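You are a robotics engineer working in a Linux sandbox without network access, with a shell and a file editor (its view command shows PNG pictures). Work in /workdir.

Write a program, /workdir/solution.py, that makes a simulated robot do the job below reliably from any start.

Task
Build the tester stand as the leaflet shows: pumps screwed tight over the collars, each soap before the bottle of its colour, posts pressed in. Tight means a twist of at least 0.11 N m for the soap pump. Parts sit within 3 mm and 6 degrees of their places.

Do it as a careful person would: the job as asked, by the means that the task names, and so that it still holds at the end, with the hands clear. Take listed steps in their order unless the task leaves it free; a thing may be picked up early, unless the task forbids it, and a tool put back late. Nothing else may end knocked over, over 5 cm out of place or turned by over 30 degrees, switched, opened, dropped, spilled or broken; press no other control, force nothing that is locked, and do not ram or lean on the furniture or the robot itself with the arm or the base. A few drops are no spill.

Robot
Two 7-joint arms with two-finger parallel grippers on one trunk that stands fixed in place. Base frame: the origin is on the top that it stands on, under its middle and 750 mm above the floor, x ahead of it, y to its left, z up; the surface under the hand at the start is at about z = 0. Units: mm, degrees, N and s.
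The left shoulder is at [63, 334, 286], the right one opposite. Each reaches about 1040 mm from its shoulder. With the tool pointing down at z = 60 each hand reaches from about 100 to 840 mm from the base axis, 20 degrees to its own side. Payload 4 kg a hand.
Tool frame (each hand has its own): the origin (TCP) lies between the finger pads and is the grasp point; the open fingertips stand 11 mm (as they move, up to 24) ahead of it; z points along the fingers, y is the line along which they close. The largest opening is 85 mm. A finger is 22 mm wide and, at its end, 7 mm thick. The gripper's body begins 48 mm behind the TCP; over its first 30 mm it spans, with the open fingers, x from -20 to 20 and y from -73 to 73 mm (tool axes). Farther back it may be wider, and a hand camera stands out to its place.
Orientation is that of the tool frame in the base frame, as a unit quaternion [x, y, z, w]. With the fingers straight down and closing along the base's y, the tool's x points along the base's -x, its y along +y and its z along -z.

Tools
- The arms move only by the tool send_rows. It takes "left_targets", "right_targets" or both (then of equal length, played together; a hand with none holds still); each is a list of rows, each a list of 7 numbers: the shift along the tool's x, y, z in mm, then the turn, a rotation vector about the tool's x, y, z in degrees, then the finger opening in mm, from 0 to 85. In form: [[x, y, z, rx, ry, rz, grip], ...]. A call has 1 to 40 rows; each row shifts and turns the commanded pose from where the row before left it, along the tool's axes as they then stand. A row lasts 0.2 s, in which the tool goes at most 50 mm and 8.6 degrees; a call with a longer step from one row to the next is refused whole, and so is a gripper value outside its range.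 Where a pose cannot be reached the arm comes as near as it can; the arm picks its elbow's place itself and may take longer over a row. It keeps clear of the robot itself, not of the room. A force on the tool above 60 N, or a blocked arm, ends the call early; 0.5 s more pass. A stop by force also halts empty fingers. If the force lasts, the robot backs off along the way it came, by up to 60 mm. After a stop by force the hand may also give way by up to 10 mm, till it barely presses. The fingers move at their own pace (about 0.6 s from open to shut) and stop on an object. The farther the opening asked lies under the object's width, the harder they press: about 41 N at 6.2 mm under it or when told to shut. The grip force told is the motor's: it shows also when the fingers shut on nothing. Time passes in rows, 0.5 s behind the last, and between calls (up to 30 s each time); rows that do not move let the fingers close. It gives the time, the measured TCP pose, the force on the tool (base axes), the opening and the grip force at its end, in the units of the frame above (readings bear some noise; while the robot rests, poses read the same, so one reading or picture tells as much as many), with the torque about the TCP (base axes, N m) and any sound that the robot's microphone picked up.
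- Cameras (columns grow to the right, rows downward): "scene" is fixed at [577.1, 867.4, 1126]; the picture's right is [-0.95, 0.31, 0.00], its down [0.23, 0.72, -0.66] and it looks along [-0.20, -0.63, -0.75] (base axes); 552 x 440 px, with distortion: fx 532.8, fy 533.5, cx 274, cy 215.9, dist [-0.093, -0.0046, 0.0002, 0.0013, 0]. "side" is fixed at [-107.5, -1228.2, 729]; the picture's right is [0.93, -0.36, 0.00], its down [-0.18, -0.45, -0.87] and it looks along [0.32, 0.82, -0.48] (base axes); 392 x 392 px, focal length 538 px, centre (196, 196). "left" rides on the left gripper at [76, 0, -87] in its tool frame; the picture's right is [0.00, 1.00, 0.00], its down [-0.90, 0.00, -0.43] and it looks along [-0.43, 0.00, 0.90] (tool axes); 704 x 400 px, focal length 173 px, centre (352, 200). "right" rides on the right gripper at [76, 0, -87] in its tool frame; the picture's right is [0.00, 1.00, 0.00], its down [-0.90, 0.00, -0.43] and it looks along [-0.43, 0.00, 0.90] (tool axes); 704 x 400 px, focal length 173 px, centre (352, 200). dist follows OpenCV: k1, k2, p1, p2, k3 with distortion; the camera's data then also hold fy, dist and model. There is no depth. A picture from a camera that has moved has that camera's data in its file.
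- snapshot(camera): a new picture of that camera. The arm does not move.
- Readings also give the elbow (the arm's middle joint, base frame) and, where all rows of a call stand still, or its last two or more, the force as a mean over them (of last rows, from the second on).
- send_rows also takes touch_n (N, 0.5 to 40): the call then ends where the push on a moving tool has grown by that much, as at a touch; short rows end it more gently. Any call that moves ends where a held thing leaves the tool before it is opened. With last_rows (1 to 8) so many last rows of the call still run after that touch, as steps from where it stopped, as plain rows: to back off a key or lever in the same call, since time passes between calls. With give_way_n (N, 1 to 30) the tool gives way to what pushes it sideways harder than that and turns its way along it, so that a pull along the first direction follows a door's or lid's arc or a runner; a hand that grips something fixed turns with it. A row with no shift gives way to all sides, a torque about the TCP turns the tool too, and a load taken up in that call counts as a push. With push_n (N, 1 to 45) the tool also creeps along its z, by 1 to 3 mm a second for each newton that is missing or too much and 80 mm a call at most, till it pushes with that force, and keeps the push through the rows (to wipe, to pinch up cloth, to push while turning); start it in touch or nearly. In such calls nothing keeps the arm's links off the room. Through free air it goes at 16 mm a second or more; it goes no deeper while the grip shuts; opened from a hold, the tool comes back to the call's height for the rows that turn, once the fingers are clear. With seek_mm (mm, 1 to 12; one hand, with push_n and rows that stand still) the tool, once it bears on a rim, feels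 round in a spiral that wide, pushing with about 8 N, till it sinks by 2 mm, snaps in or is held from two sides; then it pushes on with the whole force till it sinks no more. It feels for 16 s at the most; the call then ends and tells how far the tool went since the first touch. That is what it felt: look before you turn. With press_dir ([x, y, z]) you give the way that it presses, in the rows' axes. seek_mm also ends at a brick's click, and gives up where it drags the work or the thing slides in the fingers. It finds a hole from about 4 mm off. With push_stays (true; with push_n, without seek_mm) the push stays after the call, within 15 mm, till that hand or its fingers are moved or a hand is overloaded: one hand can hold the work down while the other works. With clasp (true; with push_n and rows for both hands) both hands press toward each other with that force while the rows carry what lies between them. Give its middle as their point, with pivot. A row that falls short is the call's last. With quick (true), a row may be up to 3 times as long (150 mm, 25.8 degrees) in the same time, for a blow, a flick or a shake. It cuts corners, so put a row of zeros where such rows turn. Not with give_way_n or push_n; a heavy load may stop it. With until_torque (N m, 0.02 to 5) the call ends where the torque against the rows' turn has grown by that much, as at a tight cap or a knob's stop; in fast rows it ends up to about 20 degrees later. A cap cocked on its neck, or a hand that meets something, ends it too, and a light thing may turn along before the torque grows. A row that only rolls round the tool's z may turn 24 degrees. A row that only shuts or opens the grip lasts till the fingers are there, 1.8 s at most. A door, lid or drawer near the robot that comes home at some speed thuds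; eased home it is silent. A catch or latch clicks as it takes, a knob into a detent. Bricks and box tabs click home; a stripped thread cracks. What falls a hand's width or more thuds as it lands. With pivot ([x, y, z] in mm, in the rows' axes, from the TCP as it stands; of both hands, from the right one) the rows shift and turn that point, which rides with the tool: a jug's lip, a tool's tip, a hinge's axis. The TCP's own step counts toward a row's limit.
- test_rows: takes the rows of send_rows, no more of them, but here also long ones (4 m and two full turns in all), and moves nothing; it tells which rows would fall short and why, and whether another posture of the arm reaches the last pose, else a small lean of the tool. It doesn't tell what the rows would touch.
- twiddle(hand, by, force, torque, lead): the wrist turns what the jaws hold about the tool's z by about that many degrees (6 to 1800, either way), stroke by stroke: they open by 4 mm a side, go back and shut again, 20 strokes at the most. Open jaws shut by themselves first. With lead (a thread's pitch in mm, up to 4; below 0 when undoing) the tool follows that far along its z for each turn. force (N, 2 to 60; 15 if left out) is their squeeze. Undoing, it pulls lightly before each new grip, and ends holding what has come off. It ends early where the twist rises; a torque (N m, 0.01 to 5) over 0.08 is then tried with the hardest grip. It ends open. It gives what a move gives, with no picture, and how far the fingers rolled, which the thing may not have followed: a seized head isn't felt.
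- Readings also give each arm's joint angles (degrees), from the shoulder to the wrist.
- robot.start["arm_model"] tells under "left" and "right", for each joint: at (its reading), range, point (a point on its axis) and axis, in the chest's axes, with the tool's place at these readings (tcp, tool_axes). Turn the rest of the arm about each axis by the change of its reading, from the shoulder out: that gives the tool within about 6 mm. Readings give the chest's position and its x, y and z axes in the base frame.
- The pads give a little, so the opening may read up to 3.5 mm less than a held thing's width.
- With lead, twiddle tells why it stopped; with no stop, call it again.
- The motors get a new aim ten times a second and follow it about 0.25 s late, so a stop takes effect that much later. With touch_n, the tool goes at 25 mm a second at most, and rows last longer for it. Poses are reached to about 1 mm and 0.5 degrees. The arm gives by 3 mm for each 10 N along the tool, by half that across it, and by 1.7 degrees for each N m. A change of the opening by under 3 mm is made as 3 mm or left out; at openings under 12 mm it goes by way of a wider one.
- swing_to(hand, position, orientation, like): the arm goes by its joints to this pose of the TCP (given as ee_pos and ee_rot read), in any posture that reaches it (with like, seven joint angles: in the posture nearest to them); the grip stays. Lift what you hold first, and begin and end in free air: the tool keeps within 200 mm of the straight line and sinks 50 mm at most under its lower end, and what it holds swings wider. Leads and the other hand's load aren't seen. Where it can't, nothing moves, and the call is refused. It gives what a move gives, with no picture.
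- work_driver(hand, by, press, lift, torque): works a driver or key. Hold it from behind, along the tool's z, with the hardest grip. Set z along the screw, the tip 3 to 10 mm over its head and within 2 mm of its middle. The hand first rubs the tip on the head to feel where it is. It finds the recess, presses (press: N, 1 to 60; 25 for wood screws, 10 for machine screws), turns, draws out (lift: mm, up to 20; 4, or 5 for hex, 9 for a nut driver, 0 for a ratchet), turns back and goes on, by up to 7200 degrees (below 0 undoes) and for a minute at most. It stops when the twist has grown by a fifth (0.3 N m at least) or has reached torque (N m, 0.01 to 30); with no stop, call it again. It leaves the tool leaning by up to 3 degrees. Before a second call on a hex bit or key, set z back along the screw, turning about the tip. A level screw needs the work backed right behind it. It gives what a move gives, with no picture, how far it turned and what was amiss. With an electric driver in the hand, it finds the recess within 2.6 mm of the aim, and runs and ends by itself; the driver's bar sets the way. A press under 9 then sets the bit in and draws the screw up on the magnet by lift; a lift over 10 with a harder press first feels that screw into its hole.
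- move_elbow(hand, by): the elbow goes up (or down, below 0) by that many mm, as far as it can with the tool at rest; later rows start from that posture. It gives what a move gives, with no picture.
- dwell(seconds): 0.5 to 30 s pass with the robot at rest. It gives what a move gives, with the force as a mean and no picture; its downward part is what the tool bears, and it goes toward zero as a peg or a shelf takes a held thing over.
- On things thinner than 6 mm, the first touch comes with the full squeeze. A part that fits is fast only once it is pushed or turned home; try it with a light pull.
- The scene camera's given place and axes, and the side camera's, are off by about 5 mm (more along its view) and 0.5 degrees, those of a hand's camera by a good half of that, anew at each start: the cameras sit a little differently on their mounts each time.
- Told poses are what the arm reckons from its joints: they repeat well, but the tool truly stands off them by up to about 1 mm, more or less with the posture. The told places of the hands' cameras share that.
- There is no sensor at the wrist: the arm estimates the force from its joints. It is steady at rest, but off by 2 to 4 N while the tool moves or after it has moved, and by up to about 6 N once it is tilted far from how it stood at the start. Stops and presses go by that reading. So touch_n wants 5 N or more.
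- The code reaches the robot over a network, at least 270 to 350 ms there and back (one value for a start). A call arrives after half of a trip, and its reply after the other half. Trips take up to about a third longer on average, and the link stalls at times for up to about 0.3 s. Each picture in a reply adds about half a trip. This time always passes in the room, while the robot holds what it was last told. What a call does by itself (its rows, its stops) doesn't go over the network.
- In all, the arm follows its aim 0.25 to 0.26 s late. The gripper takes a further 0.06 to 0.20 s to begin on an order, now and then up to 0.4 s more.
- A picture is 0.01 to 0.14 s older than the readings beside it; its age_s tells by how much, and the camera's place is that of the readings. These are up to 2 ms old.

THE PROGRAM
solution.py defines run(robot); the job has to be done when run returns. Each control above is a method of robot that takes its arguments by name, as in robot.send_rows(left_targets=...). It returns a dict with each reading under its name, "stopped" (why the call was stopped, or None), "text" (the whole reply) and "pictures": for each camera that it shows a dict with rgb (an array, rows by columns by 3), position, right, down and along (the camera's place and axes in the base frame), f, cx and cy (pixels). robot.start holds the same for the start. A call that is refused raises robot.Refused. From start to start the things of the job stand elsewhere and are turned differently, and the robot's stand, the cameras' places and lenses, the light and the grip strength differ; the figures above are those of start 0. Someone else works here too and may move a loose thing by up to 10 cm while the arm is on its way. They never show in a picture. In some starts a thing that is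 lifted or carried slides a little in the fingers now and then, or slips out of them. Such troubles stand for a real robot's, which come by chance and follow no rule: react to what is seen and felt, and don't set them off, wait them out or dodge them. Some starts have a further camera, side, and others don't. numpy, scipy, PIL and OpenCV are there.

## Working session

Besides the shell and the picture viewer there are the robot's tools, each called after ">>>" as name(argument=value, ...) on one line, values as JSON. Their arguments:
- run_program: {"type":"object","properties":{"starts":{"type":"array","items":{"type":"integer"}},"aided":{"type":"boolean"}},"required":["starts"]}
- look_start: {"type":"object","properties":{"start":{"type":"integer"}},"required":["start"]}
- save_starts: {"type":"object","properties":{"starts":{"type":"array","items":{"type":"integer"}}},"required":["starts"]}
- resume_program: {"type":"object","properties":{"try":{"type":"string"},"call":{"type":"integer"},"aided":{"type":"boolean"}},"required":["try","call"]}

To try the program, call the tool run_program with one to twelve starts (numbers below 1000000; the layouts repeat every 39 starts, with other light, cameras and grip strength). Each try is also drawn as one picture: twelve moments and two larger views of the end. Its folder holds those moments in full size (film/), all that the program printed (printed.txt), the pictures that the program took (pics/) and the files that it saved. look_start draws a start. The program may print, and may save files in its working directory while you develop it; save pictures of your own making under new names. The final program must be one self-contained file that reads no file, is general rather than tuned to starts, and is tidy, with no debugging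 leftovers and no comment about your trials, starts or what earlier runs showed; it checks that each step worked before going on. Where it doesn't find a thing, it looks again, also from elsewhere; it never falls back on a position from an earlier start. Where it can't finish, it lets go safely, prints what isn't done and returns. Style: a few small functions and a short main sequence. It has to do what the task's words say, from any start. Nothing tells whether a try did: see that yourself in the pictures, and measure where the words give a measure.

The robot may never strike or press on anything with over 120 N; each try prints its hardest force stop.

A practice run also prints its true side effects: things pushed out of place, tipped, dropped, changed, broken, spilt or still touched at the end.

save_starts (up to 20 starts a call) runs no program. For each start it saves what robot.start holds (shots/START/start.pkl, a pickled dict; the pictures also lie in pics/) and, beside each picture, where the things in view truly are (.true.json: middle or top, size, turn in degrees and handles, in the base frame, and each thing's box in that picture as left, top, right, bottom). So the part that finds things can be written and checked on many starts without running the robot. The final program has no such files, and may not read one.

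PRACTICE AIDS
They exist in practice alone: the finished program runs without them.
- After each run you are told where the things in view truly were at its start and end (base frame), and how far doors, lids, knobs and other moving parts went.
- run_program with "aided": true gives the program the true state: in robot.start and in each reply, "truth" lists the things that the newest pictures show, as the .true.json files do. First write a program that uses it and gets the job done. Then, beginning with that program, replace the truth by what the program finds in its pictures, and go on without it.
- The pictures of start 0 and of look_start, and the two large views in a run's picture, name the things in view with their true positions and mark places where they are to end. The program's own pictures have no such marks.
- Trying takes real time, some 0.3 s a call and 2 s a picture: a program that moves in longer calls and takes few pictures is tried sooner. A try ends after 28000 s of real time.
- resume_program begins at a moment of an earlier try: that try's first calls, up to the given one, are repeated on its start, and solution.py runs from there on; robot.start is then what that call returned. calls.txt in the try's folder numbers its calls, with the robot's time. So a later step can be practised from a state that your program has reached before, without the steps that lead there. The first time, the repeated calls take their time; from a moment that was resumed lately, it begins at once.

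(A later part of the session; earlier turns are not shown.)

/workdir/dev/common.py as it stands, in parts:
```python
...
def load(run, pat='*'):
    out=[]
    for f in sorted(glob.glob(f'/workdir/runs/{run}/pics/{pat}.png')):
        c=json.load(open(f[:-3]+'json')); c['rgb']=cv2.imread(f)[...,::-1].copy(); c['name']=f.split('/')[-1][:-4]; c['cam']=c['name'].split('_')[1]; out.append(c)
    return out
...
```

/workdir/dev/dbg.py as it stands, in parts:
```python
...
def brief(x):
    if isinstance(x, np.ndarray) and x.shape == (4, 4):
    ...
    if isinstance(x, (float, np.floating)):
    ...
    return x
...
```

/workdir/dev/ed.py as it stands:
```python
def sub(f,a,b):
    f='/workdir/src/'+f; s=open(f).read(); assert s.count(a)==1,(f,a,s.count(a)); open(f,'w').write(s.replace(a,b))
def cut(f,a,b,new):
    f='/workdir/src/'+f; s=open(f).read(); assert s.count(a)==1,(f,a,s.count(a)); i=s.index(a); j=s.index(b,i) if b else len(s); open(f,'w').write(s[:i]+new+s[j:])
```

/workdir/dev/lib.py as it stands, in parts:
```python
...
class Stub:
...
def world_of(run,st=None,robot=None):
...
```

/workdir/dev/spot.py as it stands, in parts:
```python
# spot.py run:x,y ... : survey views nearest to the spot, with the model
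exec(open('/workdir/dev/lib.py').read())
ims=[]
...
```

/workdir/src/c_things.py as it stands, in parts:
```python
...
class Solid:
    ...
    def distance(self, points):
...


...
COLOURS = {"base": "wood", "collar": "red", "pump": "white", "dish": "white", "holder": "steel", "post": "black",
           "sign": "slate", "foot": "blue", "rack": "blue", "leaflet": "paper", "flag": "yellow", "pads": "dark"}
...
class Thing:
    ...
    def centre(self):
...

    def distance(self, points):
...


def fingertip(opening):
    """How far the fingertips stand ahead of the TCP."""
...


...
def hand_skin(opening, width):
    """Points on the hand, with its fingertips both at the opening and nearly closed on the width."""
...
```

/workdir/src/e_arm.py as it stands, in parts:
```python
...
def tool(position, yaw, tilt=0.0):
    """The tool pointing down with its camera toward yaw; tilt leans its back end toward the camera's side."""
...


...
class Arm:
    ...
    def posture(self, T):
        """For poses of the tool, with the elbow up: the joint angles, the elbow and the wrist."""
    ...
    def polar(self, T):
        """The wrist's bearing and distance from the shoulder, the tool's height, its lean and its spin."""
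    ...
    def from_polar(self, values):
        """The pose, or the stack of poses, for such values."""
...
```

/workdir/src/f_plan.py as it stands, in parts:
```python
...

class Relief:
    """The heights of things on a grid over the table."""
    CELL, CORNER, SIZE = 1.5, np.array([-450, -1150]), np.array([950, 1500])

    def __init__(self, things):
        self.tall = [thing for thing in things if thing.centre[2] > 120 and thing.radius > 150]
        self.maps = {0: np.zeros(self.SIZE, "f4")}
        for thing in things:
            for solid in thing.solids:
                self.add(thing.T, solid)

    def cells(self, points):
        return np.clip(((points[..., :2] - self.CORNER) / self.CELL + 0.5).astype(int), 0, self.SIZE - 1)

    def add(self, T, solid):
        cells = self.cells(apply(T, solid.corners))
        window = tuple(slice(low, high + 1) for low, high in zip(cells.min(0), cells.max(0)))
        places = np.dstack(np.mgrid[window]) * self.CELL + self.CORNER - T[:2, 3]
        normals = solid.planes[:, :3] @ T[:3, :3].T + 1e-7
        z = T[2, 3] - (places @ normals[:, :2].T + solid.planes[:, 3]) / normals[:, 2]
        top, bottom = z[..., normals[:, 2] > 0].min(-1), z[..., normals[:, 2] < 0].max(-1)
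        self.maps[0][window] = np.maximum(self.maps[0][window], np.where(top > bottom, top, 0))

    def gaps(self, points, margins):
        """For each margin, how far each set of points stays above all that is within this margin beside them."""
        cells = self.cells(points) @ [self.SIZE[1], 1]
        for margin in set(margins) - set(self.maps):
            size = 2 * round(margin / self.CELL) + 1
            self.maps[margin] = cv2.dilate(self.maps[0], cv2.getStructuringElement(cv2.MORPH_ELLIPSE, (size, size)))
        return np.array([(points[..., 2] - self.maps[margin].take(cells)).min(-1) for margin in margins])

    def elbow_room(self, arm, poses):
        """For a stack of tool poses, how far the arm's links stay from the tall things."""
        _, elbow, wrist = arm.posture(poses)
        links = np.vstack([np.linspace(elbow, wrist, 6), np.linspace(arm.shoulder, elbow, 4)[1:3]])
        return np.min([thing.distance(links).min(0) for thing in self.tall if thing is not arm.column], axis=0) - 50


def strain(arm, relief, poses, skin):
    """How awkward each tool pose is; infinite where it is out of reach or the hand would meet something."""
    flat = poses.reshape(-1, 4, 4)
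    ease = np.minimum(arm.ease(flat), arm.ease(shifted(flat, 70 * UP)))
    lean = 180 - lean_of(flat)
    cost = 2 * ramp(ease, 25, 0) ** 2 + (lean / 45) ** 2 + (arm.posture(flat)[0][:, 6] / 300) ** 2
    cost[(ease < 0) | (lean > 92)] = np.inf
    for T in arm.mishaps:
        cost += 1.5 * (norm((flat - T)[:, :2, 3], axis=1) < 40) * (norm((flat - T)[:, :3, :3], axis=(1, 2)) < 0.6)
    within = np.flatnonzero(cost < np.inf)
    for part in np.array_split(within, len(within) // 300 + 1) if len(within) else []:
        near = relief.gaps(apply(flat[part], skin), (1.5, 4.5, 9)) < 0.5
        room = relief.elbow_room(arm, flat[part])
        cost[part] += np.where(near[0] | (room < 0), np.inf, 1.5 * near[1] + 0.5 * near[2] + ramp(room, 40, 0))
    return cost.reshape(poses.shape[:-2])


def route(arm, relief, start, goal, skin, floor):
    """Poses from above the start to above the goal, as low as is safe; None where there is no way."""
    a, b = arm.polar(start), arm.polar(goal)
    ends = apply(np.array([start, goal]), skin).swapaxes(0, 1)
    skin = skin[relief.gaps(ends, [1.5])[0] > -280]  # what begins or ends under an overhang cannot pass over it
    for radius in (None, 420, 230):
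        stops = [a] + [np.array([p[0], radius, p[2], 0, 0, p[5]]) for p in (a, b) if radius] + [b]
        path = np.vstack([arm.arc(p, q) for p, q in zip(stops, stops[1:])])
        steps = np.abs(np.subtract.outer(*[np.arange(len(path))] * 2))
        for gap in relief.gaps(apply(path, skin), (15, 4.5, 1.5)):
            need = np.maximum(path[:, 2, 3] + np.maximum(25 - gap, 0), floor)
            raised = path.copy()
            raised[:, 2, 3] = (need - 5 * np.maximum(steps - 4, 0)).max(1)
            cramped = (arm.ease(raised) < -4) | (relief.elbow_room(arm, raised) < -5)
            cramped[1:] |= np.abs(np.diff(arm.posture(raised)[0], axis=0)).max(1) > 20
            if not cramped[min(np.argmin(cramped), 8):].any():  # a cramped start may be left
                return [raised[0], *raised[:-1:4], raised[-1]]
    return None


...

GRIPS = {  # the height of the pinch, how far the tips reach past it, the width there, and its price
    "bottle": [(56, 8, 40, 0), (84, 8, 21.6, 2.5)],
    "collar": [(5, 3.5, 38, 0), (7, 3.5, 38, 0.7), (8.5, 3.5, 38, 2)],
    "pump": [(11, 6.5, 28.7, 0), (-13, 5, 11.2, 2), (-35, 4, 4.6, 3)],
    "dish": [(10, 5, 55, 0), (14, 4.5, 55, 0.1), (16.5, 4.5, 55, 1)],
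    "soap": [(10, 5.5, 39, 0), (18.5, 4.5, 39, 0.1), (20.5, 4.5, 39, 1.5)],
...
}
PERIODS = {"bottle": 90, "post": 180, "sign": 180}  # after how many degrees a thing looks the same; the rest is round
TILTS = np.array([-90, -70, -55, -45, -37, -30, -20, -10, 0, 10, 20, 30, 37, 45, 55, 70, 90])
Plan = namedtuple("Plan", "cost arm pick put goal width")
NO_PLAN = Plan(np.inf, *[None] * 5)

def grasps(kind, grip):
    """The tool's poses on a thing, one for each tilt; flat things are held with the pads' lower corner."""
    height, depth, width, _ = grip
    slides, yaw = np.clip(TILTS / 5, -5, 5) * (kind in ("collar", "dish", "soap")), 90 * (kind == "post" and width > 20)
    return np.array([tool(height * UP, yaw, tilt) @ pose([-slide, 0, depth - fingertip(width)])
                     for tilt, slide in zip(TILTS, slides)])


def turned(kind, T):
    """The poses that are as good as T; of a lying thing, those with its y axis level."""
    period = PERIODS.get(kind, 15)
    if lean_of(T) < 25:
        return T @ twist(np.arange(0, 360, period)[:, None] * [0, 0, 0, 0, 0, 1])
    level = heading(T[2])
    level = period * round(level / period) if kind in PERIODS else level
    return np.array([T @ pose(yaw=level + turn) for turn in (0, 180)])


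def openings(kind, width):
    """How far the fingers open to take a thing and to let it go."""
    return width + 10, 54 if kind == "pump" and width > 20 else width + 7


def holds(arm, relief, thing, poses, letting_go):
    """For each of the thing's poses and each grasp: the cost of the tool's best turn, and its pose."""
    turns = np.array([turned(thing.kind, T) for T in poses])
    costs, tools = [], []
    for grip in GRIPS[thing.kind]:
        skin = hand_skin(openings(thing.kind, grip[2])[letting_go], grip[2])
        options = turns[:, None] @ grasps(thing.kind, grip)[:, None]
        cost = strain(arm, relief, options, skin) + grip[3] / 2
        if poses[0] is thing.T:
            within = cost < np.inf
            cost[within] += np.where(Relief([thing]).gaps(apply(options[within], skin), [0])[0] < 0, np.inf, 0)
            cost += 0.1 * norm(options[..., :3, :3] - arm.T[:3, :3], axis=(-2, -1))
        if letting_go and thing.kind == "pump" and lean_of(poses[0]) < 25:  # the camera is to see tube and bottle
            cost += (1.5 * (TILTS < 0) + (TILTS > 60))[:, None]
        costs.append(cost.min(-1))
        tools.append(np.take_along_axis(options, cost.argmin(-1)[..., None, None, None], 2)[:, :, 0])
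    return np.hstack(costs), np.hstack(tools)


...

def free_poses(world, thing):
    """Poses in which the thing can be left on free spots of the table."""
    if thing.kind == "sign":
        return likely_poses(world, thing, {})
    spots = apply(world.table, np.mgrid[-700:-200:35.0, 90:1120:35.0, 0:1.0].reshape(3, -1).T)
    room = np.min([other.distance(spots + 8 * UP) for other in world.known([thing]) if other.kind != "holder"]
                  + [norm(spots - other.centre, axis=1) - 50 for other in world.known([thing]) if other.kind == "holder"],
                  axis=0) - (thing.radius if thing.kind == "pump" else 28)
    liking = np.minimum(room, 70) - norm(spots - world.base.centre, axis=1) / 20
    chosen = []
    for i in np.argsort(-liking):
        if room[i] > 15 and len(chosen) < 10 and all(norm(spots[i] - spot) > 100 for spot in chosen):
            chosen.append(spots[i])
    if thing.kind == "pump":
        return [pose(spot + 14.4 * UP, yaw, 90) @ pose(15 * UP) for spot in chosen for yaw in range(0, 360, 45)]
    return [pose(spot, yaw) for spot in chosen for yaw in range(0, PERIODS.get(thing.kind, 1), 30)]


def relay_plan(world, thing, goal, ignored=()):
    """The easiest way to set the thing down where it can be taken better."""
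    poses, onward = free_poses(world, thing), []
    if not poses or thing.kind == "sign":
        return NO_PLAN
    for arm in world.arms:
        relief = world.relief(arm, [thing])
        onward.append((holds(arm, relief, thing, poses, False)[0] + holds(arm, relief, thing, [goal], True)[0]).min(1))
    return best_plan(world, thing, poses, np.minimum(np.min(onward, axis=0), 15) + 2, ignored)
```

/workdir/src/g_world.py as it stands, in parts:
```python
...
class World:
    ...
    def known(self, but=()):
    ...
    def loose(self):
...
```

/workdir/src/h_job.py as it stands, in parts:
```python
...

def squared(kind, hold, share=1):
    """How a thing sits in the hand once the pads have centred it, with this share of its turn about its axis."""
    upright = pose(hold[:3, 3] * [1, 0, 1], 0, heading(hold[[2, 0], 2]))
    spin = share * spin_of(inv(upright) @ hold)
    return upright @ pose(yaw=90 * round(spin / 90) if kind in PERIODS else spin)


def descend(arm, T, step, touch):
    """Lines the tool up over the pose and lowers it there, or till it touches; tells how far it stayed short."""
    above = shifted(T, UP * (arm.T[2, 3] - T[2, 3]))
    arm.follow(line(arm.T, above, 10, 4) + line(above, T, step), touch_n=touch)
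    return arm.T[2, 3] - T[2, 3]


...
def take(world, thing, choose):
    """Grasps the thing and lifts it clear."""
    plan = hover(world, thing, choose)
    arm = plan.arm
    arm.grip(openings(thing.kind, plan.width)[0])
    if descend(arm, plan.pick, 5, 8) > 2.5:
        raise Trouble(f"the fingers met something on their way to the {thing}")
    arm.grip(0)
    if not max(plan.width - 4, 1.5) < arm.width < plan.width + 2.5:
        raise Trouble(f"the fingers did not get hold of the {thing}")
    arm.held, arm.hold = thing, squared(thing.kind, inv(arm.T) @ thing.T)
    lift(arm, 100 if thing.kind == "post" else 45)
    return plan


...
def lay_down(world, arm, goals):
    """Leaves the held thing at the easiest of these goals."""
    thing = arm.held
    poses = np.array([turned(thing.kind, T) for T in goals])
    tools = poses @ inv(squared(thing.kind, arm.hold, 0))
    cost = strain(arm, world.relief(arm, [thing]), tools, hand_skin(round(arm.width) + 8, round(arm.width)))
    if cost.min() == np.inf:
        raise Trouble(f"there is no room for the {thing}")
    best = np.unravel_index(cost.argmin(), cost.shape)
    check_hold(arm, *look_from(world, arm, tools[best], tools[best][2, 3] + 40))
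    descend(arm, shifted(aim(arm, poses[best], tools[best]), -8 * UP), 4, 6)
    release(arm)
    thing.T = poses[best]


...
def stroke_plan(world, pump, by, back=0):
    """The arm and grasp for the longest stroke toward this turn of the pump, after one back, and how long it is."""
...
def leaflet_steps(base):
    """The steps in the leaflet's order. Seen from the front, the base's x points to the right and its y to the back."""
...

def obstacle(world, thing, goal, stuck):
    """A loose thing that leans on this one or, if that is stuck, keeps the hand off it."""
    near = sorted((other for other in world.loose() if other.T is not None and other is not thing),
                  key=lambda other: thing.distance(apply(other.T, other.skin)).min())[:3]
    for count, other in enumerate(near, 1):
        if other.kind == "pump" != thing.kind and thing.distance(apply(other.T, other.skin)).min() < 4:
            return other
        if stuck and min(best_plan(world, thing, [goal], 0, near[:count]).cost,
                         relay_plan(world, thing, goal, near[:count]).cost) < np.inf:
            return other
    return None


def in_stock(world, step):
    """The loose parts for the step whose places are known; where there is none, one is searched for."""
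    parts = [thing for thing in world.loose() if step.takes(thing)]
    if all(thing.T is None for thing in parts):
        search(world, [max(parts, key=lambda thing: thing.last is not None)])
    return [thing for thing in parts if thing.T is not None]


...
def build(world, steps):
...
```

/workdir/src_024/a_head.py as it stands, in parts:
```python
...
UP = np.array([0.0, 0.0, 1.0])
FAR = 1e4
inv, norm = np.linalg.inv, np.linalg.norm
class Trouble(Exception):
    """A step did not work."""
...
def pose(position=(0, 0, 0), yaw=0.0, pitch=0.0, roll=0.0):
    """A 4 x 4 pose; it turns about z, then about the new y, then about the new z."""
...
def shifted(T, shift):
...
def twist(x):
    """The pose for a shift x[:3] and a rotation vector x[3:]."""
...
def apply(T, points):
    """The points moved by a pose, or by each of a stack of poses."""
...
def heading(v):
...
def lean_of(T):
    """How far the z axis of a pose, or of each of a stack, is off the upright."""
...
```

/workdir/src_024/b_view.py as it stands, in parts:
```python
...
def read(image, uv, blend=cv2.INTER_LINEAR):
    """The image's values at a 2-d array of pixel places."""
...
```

```bash
cd /workdir && python3 - <<'E'
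exec(open('/workdir/dev/ed.py').read())
sub('f_plan.py','''    "pump": [(11, 6.5, 28.7, 0), (-13, 5, 11.2, 2), (-35, 4, 4.6, 3)],
''','''    "pump": [(11, 6.5, 28.7, 0), (11, 3, 28.7, 1.5), (19, 4, 28.7, 2), (2, 4, 28.7, 2), (-13, 5, 11.2, 2),
             (-35, 4, 4.6, 3), (-58, 4, 4.6, 5), (42, 3, 20, 5)],
''')
cut('f_plan.py','def turned(kind, T):','def openings','''def turned(kind, T, rolls=(0,)):
    """The poses that are as good as T; of a lying thing, those with its y axis level or, if it is round, so rolled."""
    period = PERIODS.get(kind, 15)
    if lean_of(T) < 25:
        turns = np.arange(0, 360, period)
    elif kind in PERIODS:
        turns = period * round(heading(T[2]) / period) + np.array([0, 180])
    else:
        turns = heading(T[2]) + np.add.outer([0, 180], rolls).ravel()
    return T @ twist(turns[:, None] * [0, 0, 0, 0, 0, 1])


''')
cut('f_plan.py','def holds(','def free_poses','''def holds(arm, relief, thing, poses, letting_go, wanted=None):
    """For each of the thing's poses and each grasp that is wanted: the cost of the tool's best turn, and its pose."""
    grips, actual = GRIPS[thing.kind], poses[0] is thing.T
    turns = np.array([turned(thing.kind, T, ROLLS if actual else (0,)) for T in poses])
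    costs = np.full((len(poses), len(grips), len(TILTS)), np.inf)
    tools = np.zeros(costs.shape + (4, 4))
    own = Relief([thing]) if actual else None
    for i, tilts in enumerate(np.reshape(np.ones(costs[0].size, bool) if wanted is None else wanted, costs[0].shape)):
        if not tilts.any():
            continue
        skin = hand_skin(openings(thing.kind, grips[i][2])[letting_go], grips[i][2])
        options = turns[:, None] @ grasps(thing.kind, grips[i])[tilts, None]
        cost = strain(arm, relief, options, skin) + grips[i][3] / 2
        if actual:
            within = cost < np.inf
            cost[within] += np.where(own.gaps(apply(options[within], skin), [0])[0] < 0, np.inf, 0)
            cost += 0.1 * norm(options[..., :3, :3] - arm.T[:3, :3], axis=(-2, -1)) + 2 * np.abs(options[..., 2, 1])
        if letting_go and thing.kind == "pump" and lean_of(poses[0]) < 25:  # the camera is to see tube and bottle
            cost += (1.5 * (TILTS < 0) + (TILTS > 60))[tilts, None]
        costs[:, i, tilts] = cost.min(-1)
        tools[:, i, tilts] = np.take_along_axis(options, cost.argmin(-1)[..., None, None, None], 2)[:, :, 0]
    return costs.reshape(len(poses), -1), tools.reshape(len(poses), -1, 4, 4)


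def best_plan(world, thing, goals, onward=0.0, ignored=()):
    """The easiest way to carry the thing to one of the goals; onward is what each of them costs later."""
    best = NO_PLAN
    for arm in sorted(world.arms, key=lambda arm: arm is not world.active):
        relief = world.relief(arm, [thing, *ignored])
        pick_cost, picks = holds(arm, relief, thing, [thing.T], False)
        wanted = pick_cost < min(best.cost, pick_cost.min() + 2 if len(goals) > 1 else np.inf)
        put_cost, puts = holds(arm, relief, thing, goals, True, wanted)
        cost = pick_cost + put_cost + np.reshape(onward, (-1, 1)) + 0.4 * (arm is not world.active)
        for goal, grasp in zip(*np.unravel_index(np.argsort(cost, None)[:5], cost.shape)):
            pick, put, width = picks[0, grasp], puts[goal, grasp], GRIPS[thing.kind][grasp // len(TILTS)][2]
            legs = (arm.T, pick), (pick, put)
            if cost[goal, grasp] < best.cost and all(route(arm, relief, *leg, hand_skin(85, 85), 0) for leg in legs):
                best = Plan(cost[goal, grasp], arm, pick, put, goals[goal], width)
    return best


''')
cut('f_plan.py','def relay_plan(',None,'''def relay_plan(world, thing, goal, ignored=()):
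    """The easiest way to set the thing down where it can be taken better."""
    poses, onward = free_poses(world, thing), []
    if not poses or thing.kind == "sign":
        return NO_PLAN
    for arm in world.arms:
        relief = world.relief(arm, [thing])
        put_cost = holds(arm, relief, thing, [goal], True)[0]
        wanted = put_cost < put_cost.min() + 1.2
        onward.append((holds(arm, relief, thing, poses, False, wanted)[0] + put_cost).min(1))
    return best_plan(world, thing, poses, np.minimum(np.min(onward, axis=0), 15) + 2, ignored)
''')
sub('f_plan.py','''Plan = namedtuple(''','''ROLLS = (0, -12, 12, -24, 24, -36, 36, -48, 48)
Plan = namedtuple(''')
cut('h_job.py','def obstacle(','def in_stock','''def obstacle(world, thing, goal, stuck):
    """A loose thing that leans on this one or, if that is stuck, keeps the hand off it."""
    near = sorted((other for other in world.loose() if other.T is not None and other is not thing),
                  key=lambda other: thing.distance(apply(other.T, other.skin)).min())[:3]
    for count, other in enumerate(near, 1):
        points = apply(other.T, other.skin)
        touches = thing.distance(points[points[:, 2] > 0.5 * thing.centre[2]]).min(initial=FAR) < 4
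        leans = other.kind == "pump" != thing.kind and touches and (lean_of(other.T) < 85 or thing.centre[2] < 15)
        blocks = stuck and min(best_plan(world, thing, [goal], 0, near[:count]).cost,
                               relay_plan(world, thing, goal, near[:count]).cost) < np.inf
        if (leans or blocks) and relay_plan(world, other, goal).cost < np.inf:
            return other
    return None


''')
E
cat > dev/feas.py <<'E'
# feas.py run|wN ... : the job's decisions without motion
exec(open('/workdir/dev/lib.py').read())
def note(*a): pass
def old_world(s):
    w=World(Stub(s)); L=pickle.load(open(f'/workdir/dev/w{s}.pkl','rb'))
    for k,T,c in L:
        if k=='wall': w.table=w.wall.T=T
        elif k not in('column','mast'): next(t for t in w.things if t.kind==k and t.T is None and (t.colour==c or k in COLOURS)).T=T
    for a in w.arms: a.rest=a.from_polar([heading(w.table[:,0])+a.side*75,400,340,0,0,0])
    return w
def take(world,thing,choose):
    p=choose()
    if p.cost==np.inf: raise Trouble(f'no hand gets at {thing} {brief(thing.T)}')
    hold=inv(p.pick)@thing.T; h=apply(inv(hold),np.array([0,0,fingertip(p.width)]))[2]
    if p.cost>float(os.environ.get('C',4.5)): OUT.append(f"{thing}@{thing.T[0,3]:.0f},{thing.T[1,3]:.0f} {p.cost:.1f}{p.arm.hand[0]} w{p.width:.0f} h{h:.0f} lean{180-lean_of(p.pick):.0f} roll{np.degrees(np.arcsin(abs(p.pick[2,1]))):.0f} put{180-lean_of(p.put):.0f}"+(' relay' if p.goal[2,3]<15 and thing.kind=='pump' else ''))
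    world.active=p.arm; p.arm.held=None; global HELD; HELD=thing
    for a in world.arms: a.T=a.rest
    p.arm.T=shifted(p.put,60*UP); return p
def insert(*a): pass
def release(*a): pass
def lay_down(world,arm,goals): HELD.T=goals[0]
def confirm(world,arm,thing,step): thing.T=step.goal()
def screw(world,step): stroke_plan(world,step.thing,-180)
def search(*a): pass
def recover(world): raise KeyboardInterrupt
for run in sys.argv[1:]:
    w=old_world(int(run[1:])) if run[0]=='w' else world_of(run.replace('s','_start'))
    for a in w.arms: a.T=a.rest
    OUT=[]; steps=leaflet_steps(w.base); t=time.process_time()
    try: build(w,steps)
    except KeyboardInterrupt: pass
    print(run,'cpu',round(time.process_time()-t),'left',len([s for s in steps if not s.done]),' | '.join(OUT),flush=True)
E
(python3 dev/feas.py 024s1 024s6 024s7 024s8 024s0 024s2 024s3 024s5 024s9 > /tmp/f1.txt 2>&1 &  python3 dev/feas.py 024s10 024s11 024s12 w14 w18 w20 w22 w37 022s4 > /tmp/f2.txt 2>&1; wait); cat /tmp/f1.txt /tmp/f2.txt | cut -c1-400
```

```text
pump at [38, 19]: no hand gets at pump [290.0 521.5 13.4 yaw -101.7 lean 86.3]
024s1 cpu 25 left 11 pump@206,196 8.0r w29 h11 lean0 roll0 put0 relay
pump at [38, 19]: no hand gets at pump [462.2 219.0 15.4 yaw -77.6 lean 90.6]
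024s6 cpu 30 left 11 pump@410,445 8.5l w11 h-13 lean0 roll0 put0 relay
pump at [38, 19]: no hand gets at pump [546.7 369.9 13.3 yaw 83.5 lean 89.3]
024s7 cpu 27 left 11 pump@228,442 5.6l w29 h6 lean46 roll0 put45 | pump@255,315 5.6r w29 h11 lean11 roll0 put0 relay
024s8 cpu 37 left 0 pump@606,368 4.7l w29 h9 lean8 roll0 put70 | pump@279,186 5.4r w29 h11 lean0 roll0 put0 relay | pump@415,314 8.2l w11 h-13 lean0 roll0 put0 relay
024s0 cpu 37 left 0 pump@507,320 4.8r w29 h7 lean25 roll12 put55 | pump@218,256 5.6r w29 h11 lean1 roll0 put0 relay | pump@513,207 9.0r w29 h2 lean12 roll12 put0 relay
024s2 cpu 28 left 0 pump@357,29 5.0r w29 h9 lean21 roll0 put70 | pump@357,90 5.0l w29 h9 lean20 roll0 put70
024s3 cpu 36 left 0 pump@222,-61 5.5l w29 h11 lean2 roll0 put0 relay | pump@552,139 7.5l w11 h-13 lean0 roll0 put0 relay
024s5 cpu 35 left 0 pump@206,241 5.0r w29 h11 lean6 roll0 put0 relay | pump@584,124 9.7l w5 h-35 lean17 roll12 put0 relay
024s9 cpu 35 left 0 pump@210,473 6.2l w29 h6 lean46 roll0 put45 | pump@260,384 6.0r w29 h9 lean23 roll0 put20 relay
024s10 cpu 31 left 0 pump@208,334 5.4r w29 h9 lean12 roll0 put20 relay
024s11 cpu 31 left 0 pump@567,418 5.0l w29 h9 lean14 roll12 put70 | pump@375,513 5.6l w29 h11 lean3 roll0 put0 relay
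pump at [38, 19]: no hand gets at pump [453.9 306.0 16.4 yaw -107.0 lean 90.0]
024s12 cpu 29 left 11 pump@625,314 7.1l w29 h11 lean2 roll0 put0 relay | pump@412,346 7.0r w29 h11 lean12 roll12 put0 relay
w14 cpu 36 left 0 pump@233,520 5.8l w29 h9 lean20 roll0 put20 relay | pump@337,450 5.0l w29 h9 lean20 roll0 put70 | pump@313,348 5.9l w29 h9 lean20 roll0 put20 relay
w18 cpu 34 left 0 pump@305,366 12.4r w20 h40 lean25 roll23 put45 relay | pump@239,257 5.5r w29 h6 lean55 roll0 put45
w20 cpu 33 left 0 pump@295,359 8.8l w11 h-13 lean1 roll0 put0 relay
pump at [38, 19]: no hand gets at pump [451.5 448.6 18.8 yaw 168.3 lean 89.3]
w22 cpu 27 left 11 pump@379,364 5.8l w29 h11 lean1 roll0 put0 relay
pump at [38, 19]: no hand gets at pump [113.4 350.5 16.0 yaw 125.4 lean 93.9]
w37 cpu 27 left 11 pump@386,334 6.0l w29 h9 lean24 roll0 put20 relay | pump@318,443 4.9l w29 h6 lean46 roll0 put45
dish at [38, -62]: no hand gets at dish [-104.0 54.8 0.0 yaw 177.3 lean 0.0]
022s4 cpu 40 left 9 
```

```bash
cd /workdir && python3 - <<'E'
exec(open('/workdir/dev/ed.py').read())
cut('f_plan.py','class Relief:','    def elbow_room','''class Relief:
    """On a grid over the table, the tops of the things that stand there and the undersides of those that overhang."""
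    CELL, CORNER, SIZE = 1.5, np.array([-450, -1150]), np.array([950, 1500])

    def __init__(self, things):
        self.tall = [thing for thing in things if thing.centre[2] > 120 and thing.radius > 150]
        self.maps = {0: np.full((*self.SIZE, 2), [0, -FAR], "f4")}
        for thing in things:
            for solid in thing.solids:
                self.add(thing.T, solid)

    def cells(self, points):
        return np.clip(((points[..., :2] - self.CORNER) / self.CELL + 0.5).astype(int), 0, self.SIZE - 1)

    def add(self, T, solid):
        cells = self.cells(apply(T, solid.corners))
        window = tuple(slice(low, high + 1) for low, high in zip(cells.min(0), cells.max(0)))
        places = np.dstack(np.mgrid[window]) * self.CELL + self.CORNER - T[:2, 3]
        normals = solid.planes[:, :3] @ T[:3, :3].T + 1e-7
        z = T[2, 3] - (places @ normals[:, :2].T + solid.planes[:, 3]) / normals[:, 2]
        top, bottom = z[..., normals[:, 2] > 0].min(-1), z[..., normals[:, 2] < 0].max(-1)
        layers = np.where(np.dstack([bottom < 220, bottom >= 220]), np.dstack([top, -bottom]), -FAR)
        self.maps[0][window] = np.maximum(self.maps[0][window], np.where((top > bottom)[..., None], layers, -FAR))

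    def gaps(self, points, margins, headroom=0):
        """For each margin, how far each set of points stays above all that is within this margin beside them."""
        cells, z, gaps = self.cells(points) @ [self.SIZE[1], 1], points[..., 2], []
        for margin in margins:
            if margin not in self.maps:
                disc = cv2.getStructuringElement(cv2.MORPH_ELLIPSE, (2 * round(margin / self.CELL) + 1,) * 2)
                self.maps[margin] = cv2.dilate(self.maps[0], disc)
            layers = self.maps[margin].reshape(-1, 2).take(cells, axis=0)
            gaps.append(np.where(z + headroom > -layers[..., 1], -FAR, z - layers[..., 0]).min(-1))
        return np.array(gaps)

''')
sub('f_plan.py','''(1.5, 4.5, 9)) < 0.5''','''(1.5, 4.5, 9), 130) < 0.5''')
sub('f_plan.py','''  # what begins or ends under an overhang cannot pass over it''','''  # what begins or ends at a tall thing cannot pass over it''')
sub('f_plan.py','''            if not cramped[min(np.argmin(cramped), 8):].any():''','''            cramped |= relief.gaps(apply(raised, skin), [1.5])[0] < 0
            if not cramped[min(np.argmin(cramped), 8):].any():''')
cut('f_plan.py','GRIPS = {','PERIODS =','''# The height of the pinch, how far the tips reach past it, the width there, its price, the turn round the thing's
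# axis, and the turn round the tool's own.
Grip = namedtuple("Grip", "height depth width price yaw spin", defaults=(0, 0, 0))
GRIPS = {
    "bottle": [Grip(56, 8, 40), Grip(84, 8, 21.6, 2.5)],
    "collar": [Grip(5, 3.5, 38), Grip(7, 3.5, 38, 0.7), Grip(8.5, 3.5, 38, 2)],
    "pump": [Grip(11, 6.5, 28.7), Grip(11, 3.5, 28.7, 1.5), Grip(-13, 5, 11.2, 2), Grip(-35, 4, 4.6, 3),
             Grip(8, -7.5, 17, 3, spin=90), Grip(8, -7.5, 17, 3, spin=-90)],
    "dish": [Grip(10, 5, 55), Grip(14, 4.5, 55, 0.1), Grip(16.5, 4.5, 55, 1)],
    "soap": [Grip(10, 5.5, 39), Grip(18.5, 4.5, 39, 0.1), Grip(20.5, 4.5, 39, 1.5)],
    "holder": [Grip(45, 9, 40)],
    "post": [Grip(125, 10, 16), Grip(120, 2, 16, 3), Grip(120, -1.5, 22, 3, yaw=90)],
    "sign": [Grip(52, 10, 3)],
}
''')
cut('f_plan.py','def grasps(','def turned','''def grasps(kind, grip):
    """The tool's poses on a thing, one for each tilt; flat things are held with the pads' lower corner."""
    slides = np.clip(TILTS / 5, -5, 5) * (kind in ("collar", "dish", "soap"))
    return np.array([tool(grip.height * UP, grip.yaw, tilt)
                     @ pose([-slide, 0, grip.depth - fingertip(grip.width)], grip.spin)
                     for tilt, slide in zip(TILTS, slides)])


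''')
sub('f_plan.py','''    for i, tilts in enumerate(np.reshape(np.ones(costs[0].size, bool) if wanted is None else wanted, costs[0].shape)):
        if not tilts.any():
            continue
        skin = hand_skin(openings(thing.kind, grips[i][2])[letting_go], grips[i][2])
        options = turns[:, None] @ grasps(thing.kind, grips[i])[tilts, None]
        cost = strain(arm, relief, options, skin) + grips[i][3] / 2
''','''    wanted = np.broadcast_to(wanted, (1, costs[0].size)).reshape(costs[0].shape)
    for i, grip in enumerate(grips):
        tilts = wanted[i] & (TILTS == 90 if grip.spin else True)
        if not tilts.any():
            continue
        skin = hand_skin(openings(thing.kind, grip.width)[letting_go], grip.width)
        options = turns[:, None] @ grasps(thing.kind, grip)[tilts, None]
        cost = strain(arm, relief, options, skin) + grip.price / 2
''')
sub('f_plan.py','letting_go, wanted=None)','letting_go, wanted=True)')
sub('f_plan.py','[grasp // len(TILTS)][2]','[grasp // len(TILTS)].width')
sub('f_plan.py','-48, 48)','-48, 48, -60, 60)')
cut('h_job.py','def squared(','def descend','')
sub('h_job.py','''    arm.held, arm.hold = thing, squared(thing.kind, inv(arm.T) @ thing.T)
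''','''    error = inv(arm.T) @ plan.pick  # the pads make good what of it lies across them
    arm.held = thing
    arm.hold = pose(error[:3, 3] * [1, 0, 1], 0, heading(error[[2, 0], 2])) @ inv(plan.pick) @ thing.T
''')
sub('h_job.py','''    poses = np.array([turned(thing.kind, T) for T in goals])
    tools = poses @ inv(squared(thing.kind, arm.hold, 0))
    cost = strain(arm, world.relief(arm, [thing]), tools, hand_skin(round(arm.width) + 8, round(arm.width)))
''','''    poses, width = np.array([turned(thing.kind, T, np.arange(0, 180, 10)) for T in goals]), round(arm.width)
    tools = poses @ inv(arm.hold)
    cost = strain(arm, world.relief(arm, [thing]), tools, hand_skin(openings(thing.kind, width)[1], width))
    cost += 2 * np.abs(tools[..., 2, 1])
''')
E
(python3 dev/feas.py 024s1 024s6 024s7 024s8 024s0 024s2 024s3 024s5 024s9 > /tmp/f1.txt 2>&1 &  python3 dev/feas.py 024s10 024s11 024s12 w14 w18 w20 w22 w37 022s4 > /tmp/f2.txt 2>&1; wait); cat /tmp/f1.txt /tmp/f2.txt | cut -c1-400
```

```text
024s1 cpu 49 left 0 pump@206,196 6.8r w29 h11 lean0 roll0 put0 relay | pump@290,521 10.5l w17 h8 lean13 roll4 put0 relay
024s6 cpu 42 left 0 pump@462,219 9.1r w17 h8 lean36 roll1 put0 relay | pump@410,445 7.9l w11 h-13 lean0 roll0 put0 relay
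024s7 cpu 47 left 0 pump@228,442 5.6l w29 h6 lean46 roll0 put45 | pump@255,315 5.6r w29 h11 lean11 roll0 put0 relay | pump@547,370 9.9l w17 h8 lean12 roll1 put0 relay
024s8 cpu 47 left 0 pump@606,368 4.7l w29 h9 lean8 roll0 put70 | pump@279,186 5.4r w29 h11 lean0 roll0 put0 relay | pump@415,314 8.2l w11 h-13 lean0 roll0 put0 relay
024s0 cpu 48 left 0 pump@507,320 4.8r w29 h7 lean25 roll12 put55 | pump@218,256 5.2r w29 h9 lean21 roll0 put70 | pump@513,207 9.2l w5 h-35 lean0 roll0 put0 relay | pump@-15,-180 6.5r w29 h9 lean37 roll12 put55
024s2 cpu 40 left 0 pump@357,29 5.0r w29 h9 lean21 roll0 put70 | pump@357,90 5.0l w29 h9 lean20 roll0 put70
024s3 cpu 42 left 0 pump@222,-61 5.5l w29 h11 lean2 roll0 put0 relay | pump@552,139 7.5l w11 h-13 lean0 roll0 put0 relay
024s5 cpu 41 left 0 pump@584,124 9.7l w5 h-35 lean17 roll12 put0 relay
024s9 cpu 38 left 0 pump@210,473 6.2l w29 h6 lean46 roll0 put45 | pump@260,384 6.0r w29 h9 lean23 roll0 put20 relay
024s10 cpu 44 left 0 pump@208,334 5.4r w29 h9 lean12 roll0 put20 relay
024s11 cpu 39 left 0 pump@567,418 5.0l w29 h9 lean14 roll12 put70 | pump@375,513 5.6l w29 h11 lean3 roll0 put0 relay
024s12 cpu 50 left 0 pump@625,314 7.1l w29 h11 lean2 roll0 put0 relay | pump@412,346 7.0r w29 h11 lean12 roll12 put0 relay | pump@454,306 9.8r w17 h8 lean36 roll0 put0 relay
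w14 cpu 47 left 0 pump@233,520 5.8l w29 h9 lean20 roll0 put20 relay | pump@337,450 5.0l w29 h9 lean20 roll0 put70 | pump@313,348 5.9l w29 h9 lean20 roll0 put20 relay
w18 cpu 44 left 0 pump@239,257 5.7r w29 h9 lean30 roll0 put70 | pump@305,366 5.8r w29 h9 lean23 roll15 put55
w20 cpu 44 left 0 pump@295,359 8.5r w17 h8 lean12 roll1 put0 relay
w22 cpu 45 left 0 pump@379,364 5.8l w29 h11 lean1 roll0 put0 relay | pump@452,449 10.1l w17 h8 lean1 roll1 put0 relay
w37 cpu 39 left 0 pump@386,334 6.0l w29 h9 lean24 roll0 put20 relay | pump@318,443 4.9l w29 h6 lean46 roll0 put45 | pump@113,351 10.8l w17 h8 lean48 roll4 put0 relay
dish at [38, -62]: no hand gets at dish [-104.0 54.8 0.0 yaw 177.3 lean 0.0]
022s4 cpu 47 left 9 
```

```bash
cd /workdir && cat > dev/u8.py <<'E'
exec(open('/workdir/dev/lib.py').read())
w=world_of('022_start4')
for a in w.arms: a.T=a.rest; print(a.hand,brief(a.rest),a.polar(a.rest))
d=min((t for t in w.things if t.kind=='dish'),key=lambda t:t.T[0,3])
print([(t,brief(t.T)) for t in w.known() if norm((t.centre-d.centre)[:2])<220])
for a in w.arms:
    rel=w.relief(a,[d])
    c,T=holds(a,rel,d,[d.T],False); print(a.hand,c.reshape(3,-1))
    for k in np.argsort(c[0])[:3]:
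        if c[0,k]<np.inf:
            print(brief(T[0,k]),a.posture(T[0,k])[0],route(a,rel,a.T,T[0,k],hand_skin(85,85),0) is not None)
E
python3 dev/u8.py
```

```text
left [267.8 450.0 340.0 yaw 30.0 lean 0.0] [ 30. 240. 340.   0.   0.  -0.]
right [267.8 -210.0 340.0 yaw 30.0 lean 0.0] [ 30. 240. 340.   0.   0.   0.]
[(dish, '[-1.9 206.8 0.0 yaw 94.9 lean 0.0]'), (dish, '[-104.0 54.8 0.0 yaw 177.3 lean 0.0]'), (yellow soap, '[69.4 138.1 0.0 yaw 72.1 lean 0.0]'), (None mast, '[0.0 0.0 0.0 yaw 0.0 lean 0.0]')]
left [[inf inf inf inf inf inf inf inf inf inf inf inf inf inf inf inf inf]
 [inf inf inf inf inf inf inf inf inf inf inf inf inf inf inf inf inf]
 [inf inf inf inf inf inf inf inf inf inf inf inf inf inf inf inf inf]]
right [[inf inf inf inf inf inf inf inf inf inf inf inf inf inf inf inf inf]
 [inf inf inf inf inf inf inf inf inf inf inf inf inf inf inf inf inf]
 [inf inf inf inf inf inf inf inf inf inf inf inf inf inf inf inf inf]]
```

View /workdir/shots/4/pics/000_scene.png

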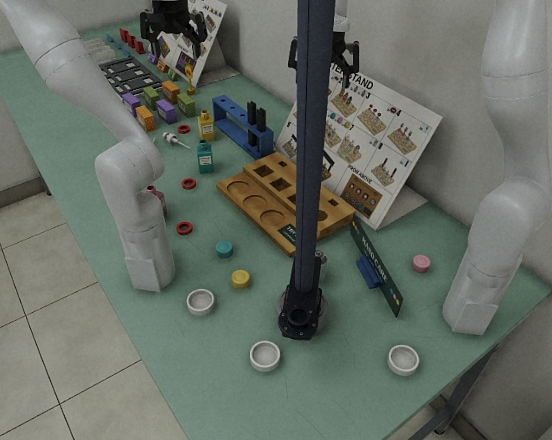

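```bash
cd /workdir && cat >> dev/u8.py <<'E'
a=w.arms[0]; rel=w.relief(a,[d]); skin=hand_skin(65,55)
for ti in (6,7,8,9,10,11):
    opts=turned('dish',d.T)@grasps('dish',GRIPS['dish'][1])[ti]
    ease=np.minimum(a.ease(opts),a.ease(shifted(opts,70*UP))); g=rel.gaps(apply(opts,skin),[1.5],130)[0]; room=rel.elbow_room(a,opts)
    for k in range(len(opts)):
        if g[k]>-20000 and abs(abs(opts[k][0,1])-1)<.05:
            P=apply(opts[k],skin); gg=rel.gaps(P[:,None],[1.5],130)[0]
            print(TILTS[ti],brief(opts[k]),ease[k].round(),g[k].round(),room[k].round(),a.posture(opts[k])[0].round(),skin[gg.argmin()],P[gg.argmin()])
print(a.robot.start['arm_model']['left']['range'])
E
python3 dev/u8.py | tail -32 | cut -c1-200
```

```text
-20 [-103.7 53.4 29.6 yaw 102.3 lean 20.0] 7.0 -10000.0 -67.0 [110.  41.  -0. 115. -16.  43. 161.] [  -6.2   31.4 -150. ] [-60.9   4.2 168.5]
-10 [-103.8 55.5 29.3 yaw -107.7 lean 10.0] -4.0 -10000.0 39.0 [ 123.   32.   -0.  140.  109.    3. -124.] [  60.  -48. -170.] [-67.1  12.7 207.1]
-10 [-104.0 55.5 29.3 yaw -92.7 lean 10.0] -1.0 -10000.0 41.0 [ 126.   32.   -0.  139.   77.    6. -110.] [  74.  -40. -170.] [-66.1  10.3 209.6]
-10 [-104.2 55.5 29.3 yaw -77.7 lean 10.0] 2.0 -10000.0 40.0 [ 128.   32.   -0.  137.   60.    9. -109.] [  98.  -20. -125.] [-68.7 -13.4 169.4]
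-10 [-104.2 54.2 29.3 yaw 72.3 lean 10.0] -4.0 -10000.0 -23.0 [119.  37.  -0. 120.  -4.  33. 172.] [-20.   60.6 -79.5] [-56.7   3.8 104.1]
-10 [-104.1 54.2 29.3 yaw 87.3 lean 10.0] 5.0 -10000.0 -36.0 [117.  36.  -0. 121.  -8.  32. 163.] [-20.   47.5 -79.5] [-58.2  18.4 104.1]
-10 [-103.9 54.2 29.3 yaw 102.3 lean 10.0] 14.0 -10000.0 -45.0 [115.  36.  -0. 123. -12.  30. 154.] [ -18.9   32.2 -150. ] [-63.   17.4 173.7]
0 [-104.0 54.8 29.2 yaw -107.7 lean 0.0] 10.0 -10000.0 -13.0 [121.  33.  -0. 130.   0.  17. -13.] [  38.  -48. -170.] [-69.9   4.  199.2]
0 [-104.0 54.8 29.2 yaw -92.7 lean 0.0] 10.0 -10000.0 -13.0 [121.  33.  -0. 130.   0.  17. -28.] [  46.  -40. -128.] [-66.3   7.  157.2]
0 [-104.0 54.8 29.2 yaw -77.7 lean 0.0] 10.0 -10000.0 -13.0 [121.  33.  -0. 130.   0.  17. -43.] [  66.  -32. -170.] [-58.7  -2.9 199.2]
0 [-104.0 54.8 29.2 yaw 72.3 lean 0.0] 1.0 -10000.0 -13.0 [121.  33.  -0. 130.   0.  17. 167.] [ -32.5   32.5 -350. ] [-83.   14.  379.2]
0 [-104.0 54.8 29.2 yaw 87.3 lean 0.0] 10.0 -10000.0 -13.0 [121.  33.  -0. 130.   0.  17. 152.] [ -39.3   16.3 -350. ] [-89.7  14.9 379.2]
0 [-104.0 54.8 29.2 yaw 102.3 lean 0.0] 10.0 -10000.0 -13.0 [121.  33.  -0. 130.   0.  17. 137.] [ -46.    0. -350.] [-94.3   9.9 379.2]
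10 [-104.2 54.2 29.3 yaw -107.7 lean 10.0] 23.0 -10000.0 -23.0 [119.  37.  -0. 120.  -4.  33.  -8.] [ 20.  -60.6 -79.5] [-56.7   3.8 104.1]
10 [-104.1 54.2 29.3 yaw -92.7 lean 10.0] 22.0 -10000.0 -36.0 [117.  36.  -0. 121.  -8.  32. -17.] [ 20.  -47.5 -79.5] [-58.2  18.4 104.1]
10 [-103.9 54.2 29.3 yaw -77.7 lean 10.0] 20.0 -10000.0 -45.0 [115.  36.  -0. 123. -12.  30. -26.] [  17.8  -26.6 -150. ] [-68.6  17.3 173.9]
10 [-103.8 55.5 29.3 yaw 72.3 lean 10.0] -4.0 -89.0 39.0 [123.  32.  -0. 140. 109.   3.  56.] [-11.   36.8  18.8] [-73.1  30.8  12.7]
10 [-104.0 55.5 29.3 yaw 87.3 lean 10.0] -1.0 9.0 41.0 [126.  32.  -0. 139.  77.   6.  70.] [11.  31.9 18.8] [-71.7  61.5   8.9]
10 [-104.2 55.5 29.3 yaw 102.3 lean 10.0] 2.0 -89.0 40.0 [128.  32.  -0. 137.  60.   9.  71.] [-11.  -31.9  18.8] [-132.4   34.9   12.7]
20 [-104.5 53.5 29.6 yaw -107.7 lean 20.0] 32.0 -563.0 -38.0 [118.  42.  -0. 111.  -5.  47.  -6.] [ 13.8 -57.5 -23.8] [-56.1  15.9  47.3]
20 [-104.1 53.4 29.6 yaw -92.7 lean 20.0] 31.0 -10000.0 -51.0 [114.  41.  -0. 112. -10.  46. -13.] [ 20.  -49.3 -88.8] [-57.2   2.  106.2]
20 [-103.7 53.4 29.6 yaw -77.7 lean 20.0] 28.0 -10000.0 -67.0 [110.  41.  -0. 115. -16.  43. -19.] [  -0.  -32. -150.] [-61.6  10.1 170.6]
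20 [-103.6 56.2 29.6 yaw 72.3 lean 20.0] -48.0 -88.0 74.0 [127.  34.  -0. 149. 163.  23.  -3.] [-5.5 36.8 18.8] [-72.1  34.   13.9]
20 [-104.0 56.3 29.6 yaw 87.3 lean 20.0] -26.0 8.0 91.0 [133.  34.  -0. 147. 141.  21.  -1.] [11.  31.9 18.8] [-71.9  58.7   8.2]
20 [-104.3 56.2 29.6 yaw 102.3 lean 20.0] 0.0 -86.0 92.0 [138.  34.  -0. 143. 112.  19.   8.] [-11.  -31.9  18.8] [-132.    33.1   15.7]
30 [-105.0 51.7 29.7 yaw -107.7 lean 30.0] 34.0 -10000.0 -47.0 [116.  48.  -0. 101.  -5.  61.  -5.] [-20.  -58.3 -98. ] [-59.1   3.8 124.5]
30 [-104.2 51.6 29.7 yaw -92.7 lean 30.0] 38.0 -10000.0 -55.0 [112.  47.  -0. 103. -11.  59. -11.] [ 20.  -46.7 -98. ] [-60.7 -16.9 104.5]
30 [-103.3 51.7 29.7 yaw -77.7 lean 30.0] 37.0 -10000.0 -52.0 [107.  46.  -0. 106. -17.  55. -16.] [ -17.8  -26.6 -150. ] [-64.7  -0.9 168.4]
30 [-103.0 58.0 29.7 yaw 72.3 lean 30.0] -49.0 -86.0 46.0 [133.  44.  -0. 159. 164.  52. -12.] [-5.5 36.8 18.8] [-72.3  33.3  16.1]
30 [-103.9 58.1 29.7 yaw 87.3 lean 30.0] -29.0 8.0 94.0 [143.  42.  -0. 154. 144.  41. -18.] [11.  31.9 18.8] [-72.   56.7   7.9]
30 [-104.7 58.0 29.7 yaw 102.3 lean 30.0] -4.0 -83.0 122.0 [149.  40.  -0. 147. 119.  33. -12.] [-11.  -31.9  18.8] [-131.9   32.8   18.9]
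[[-175.0, 175.0], [-126.0, 126.0], [-175.0, 175.0], [2.0, 145.0], [-175.0, 175.0], [-117.0, 117.0], [-175.0, 175.0]]
```

```bash
cd /workdir && sed -i 's/-20, -10, 0, 10, 20, 30, 37/-20, -10, -5, 0, 5, 10, 20, 30, 37/' src/f_plan.py && (python3 dev/fake.py 022_start4 024_start1  > /tmp/f1.txt 2>&1 &  python3 dev/fake.py 024_start6 024_start7 > /tmp/f2.txt 2>&1; wait); cat /tmp/f1.txt /tmp/f2.txt | grep -v "STEP" | cut -c1-200 | uniq
```

```text
   no route left [308.2 147.2 183.0 yaw -36.4 lean 0.0] [-69.4 -199.2 29.3 yaw -10.4 lean 10.0] [ 36.4   9.9  -0.  121.5   0.   48.6   0. ] [ 98.1  50.   -0.   85.1 -13.9  46.2 -78. ]
   no route left [308.2 147.2 183.0 yaw -36.4 lean 0.0] [-69.4 -199.2 29.3 yaw 169.6 lean 10.0] [ 36.4   9.9  -0.  121.5   0.   48.6   0. ] [ 98.1  50.   -0.   85.1 -13.9  46.2 102. ]
   no route left [308.2 147.2 183.0 yaw -36.4 lean 0.0] [-69.4 -199.2 31.8 yaw -10.4 lean 10.0] [ 36.4   9.9  -0.  121.5   0.   48.6   0. ] [ 98.1  49.7  -0.   85.  -13.8  46.5 -78.1]
dish at [38, -62]: no hand gets at the dish
  . TROUBLE dish at [38, -62] no hand gets at the dish
dish at [38, -62]: no hand gets at the dish
  . TROUBLE dish at [38, -62] no hand gets at the dish
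dish at [38, -62]: no hand gets at the dish
  . TROUBLE dish at [38, -62] no hand gets at the dish
dish at [38, -62]: no hand gets at the dish
  . TROUBLE dish at [38, -62] no hand gets at the dish
dish at [38, -62]: no hand gets at the dish
  . TROUBLE dish at [38, -62] no hand gets at the dish
dish at [38, -62]: no hand gets at the dish
  . TROUBLE dish at [38, -62] no hand gets at the dish
dish at [38, -62]: no hand gets at the dish
  . TROUBLE dish at [38, -62] no hand gets at the dish
022_start4 not done [pump at [38, 19], dish at [38, -62], teal soap at [38, -62]] cpu 243 robot 844 calls 291
   no route right [369.9 32.7 162.1 yaw 44.8 lean 0.0] [302.0 368.3 24.1 yaw 69.9 lean 5.0] [49.5 30.9  0.  93.  -0.  56.1 -4.7] [70.9 74.3  0.  28.1  0.1 72.6 -1.1]
collar at [38, 19]: there is no way for the right arm
  . TROUBLE collar at [38, 19] there is no way for the right arm
   no route right [369.9 32.7 222.1 yaw 44.8 lean 0.0] [302.0 368.3 24.1 yaw 69.9 lean 5.0] [49.5 26.9  0.  87.4 -0.  65.7 -4.7] [70.9 74.3  0.  28.1  0.1 72.6 -1.1]
collar at [38, 19]: there is no way for the right arm
  . TROUBLE collar at [38, 19] there is no way for the right arm
   no route right [369.9 32.7 257.1 yaw 44.8 lean 0.0] [302.0 368.3 24.1 yaw 69.9 lean 5.0] [49.5 25.2  0.  83.4 -0.  71.4 -4.7] [70.9 74.3  0.  28.1  0.1 72.6 -1.1]
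collar at [38, 19]: there is no way for the right arm
  . TROUBLE collar at [38, 19] there is no way for the right arm
   no route right [369.9 32.7 257.1 yaw 44.8 lean 0.0] [302.0 368.3 24.1 yaw 69.9 lean 5.0] [49.5 25.2  0.  83.4 -0.  71.4 -4.7] [70.9 74.3  0.  28.1  0.1 72.6 -1.1]
collar at [38, 19]: there is no way for the right arm
  . TROUBLE collar at [38, 19] there is no way for the right arm
   no route right [369.9 32.7 257.1 yaw 44.8 lean 0.0] [302.0 368.3 24.1 yaw 69.9 lean 5.0] [49.5 25.2  0.  83.4  0.  71.4 -4.7] [70.9 74.3  0.  28.1  0.1 72.6 -1.1]
collar at [38, 19]: there is no way for the right arm
  . TROUBLE collar at [38, 19] there is no way for the right arm
   no route right [369.9 32.7 257.1 yaw 44.8 lean 0.0] [302.0 368.3 24.1 yaw 69.9 lean 5.0] [49.5 25.2  0.  83.4  0.  71.4 -4.7] [70.9 74.3  0.  28.1  0.1 72.6 -1.1]
collar at [38, 19]: there is no way for the right arm
  . TROUBLE collar at [38, 19] there is no way for the right arm
   no route right [369.9 32.7 257.1 yaw 44.8 lean 0.0] [302.0 368.3 24.1 yaw 69.9 lean 5.0] [49.5 25.2  0.  83.4  0.  71.4 -4.7] [70.9 74.3  0.  28.1  0.1 72.6 -1.1]
collar at [38, 19]: there is no way for the right arm
  . TROUBLE collar at [38, 19] there is no way for the right arm
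   no route right [38.0 185.0 156.4 yaw 180.0 lean 45.0] [38.0 255.0 26.4 yaw -180.0 lean 45.0] [ 69.1  46.9   0.   82.2 -43.   75.5 131.5] [ 71.4  66.1   0.   66.2 -44.8  72.  132.5]
   no route left [111.1 -466.1 30.8 yaw 41.8 lean 45.0] [283.4 99.9 42.8 yaw -135.2 lean 45.0] [ 71.8  74.9  -0.   42.7 -52.6  54.7 -84.5] [ 79.9  48.2  -0.  117.7  45.9  54.   14.3]
   no route left [112.9 -464.5 29.3 yaw -138.2 lean 55.0] [283.7 96.7 41.3 yaw 59.8 lean 55.0] [ 68.9  76.8  -0.   47.  -67.6  56.  110.3] [  78.    57.2   -0.   102.5   35.6   70.8 -165.8]
024_start1 not done [collar at [38, 19], pump at [38, 19]] cpu 97 robot 978 calls 318
   no route left [93.0 -110.0 96.4 yaw -180.0 lean 45.0] [93.0 -250.0 26.4 yaw -180.0 lean 45.0] [ 60.2  48.6  -0.   93.9 -40.9  69.7 145.7] [ 66.5  67.8  -0.   61.7 -41.8  76.6 133.3]
024_start6 not done [] cpu 103 robot 1156 calls 371
024_start7 not done [] cpu 112 robot 1188 calls 376
```

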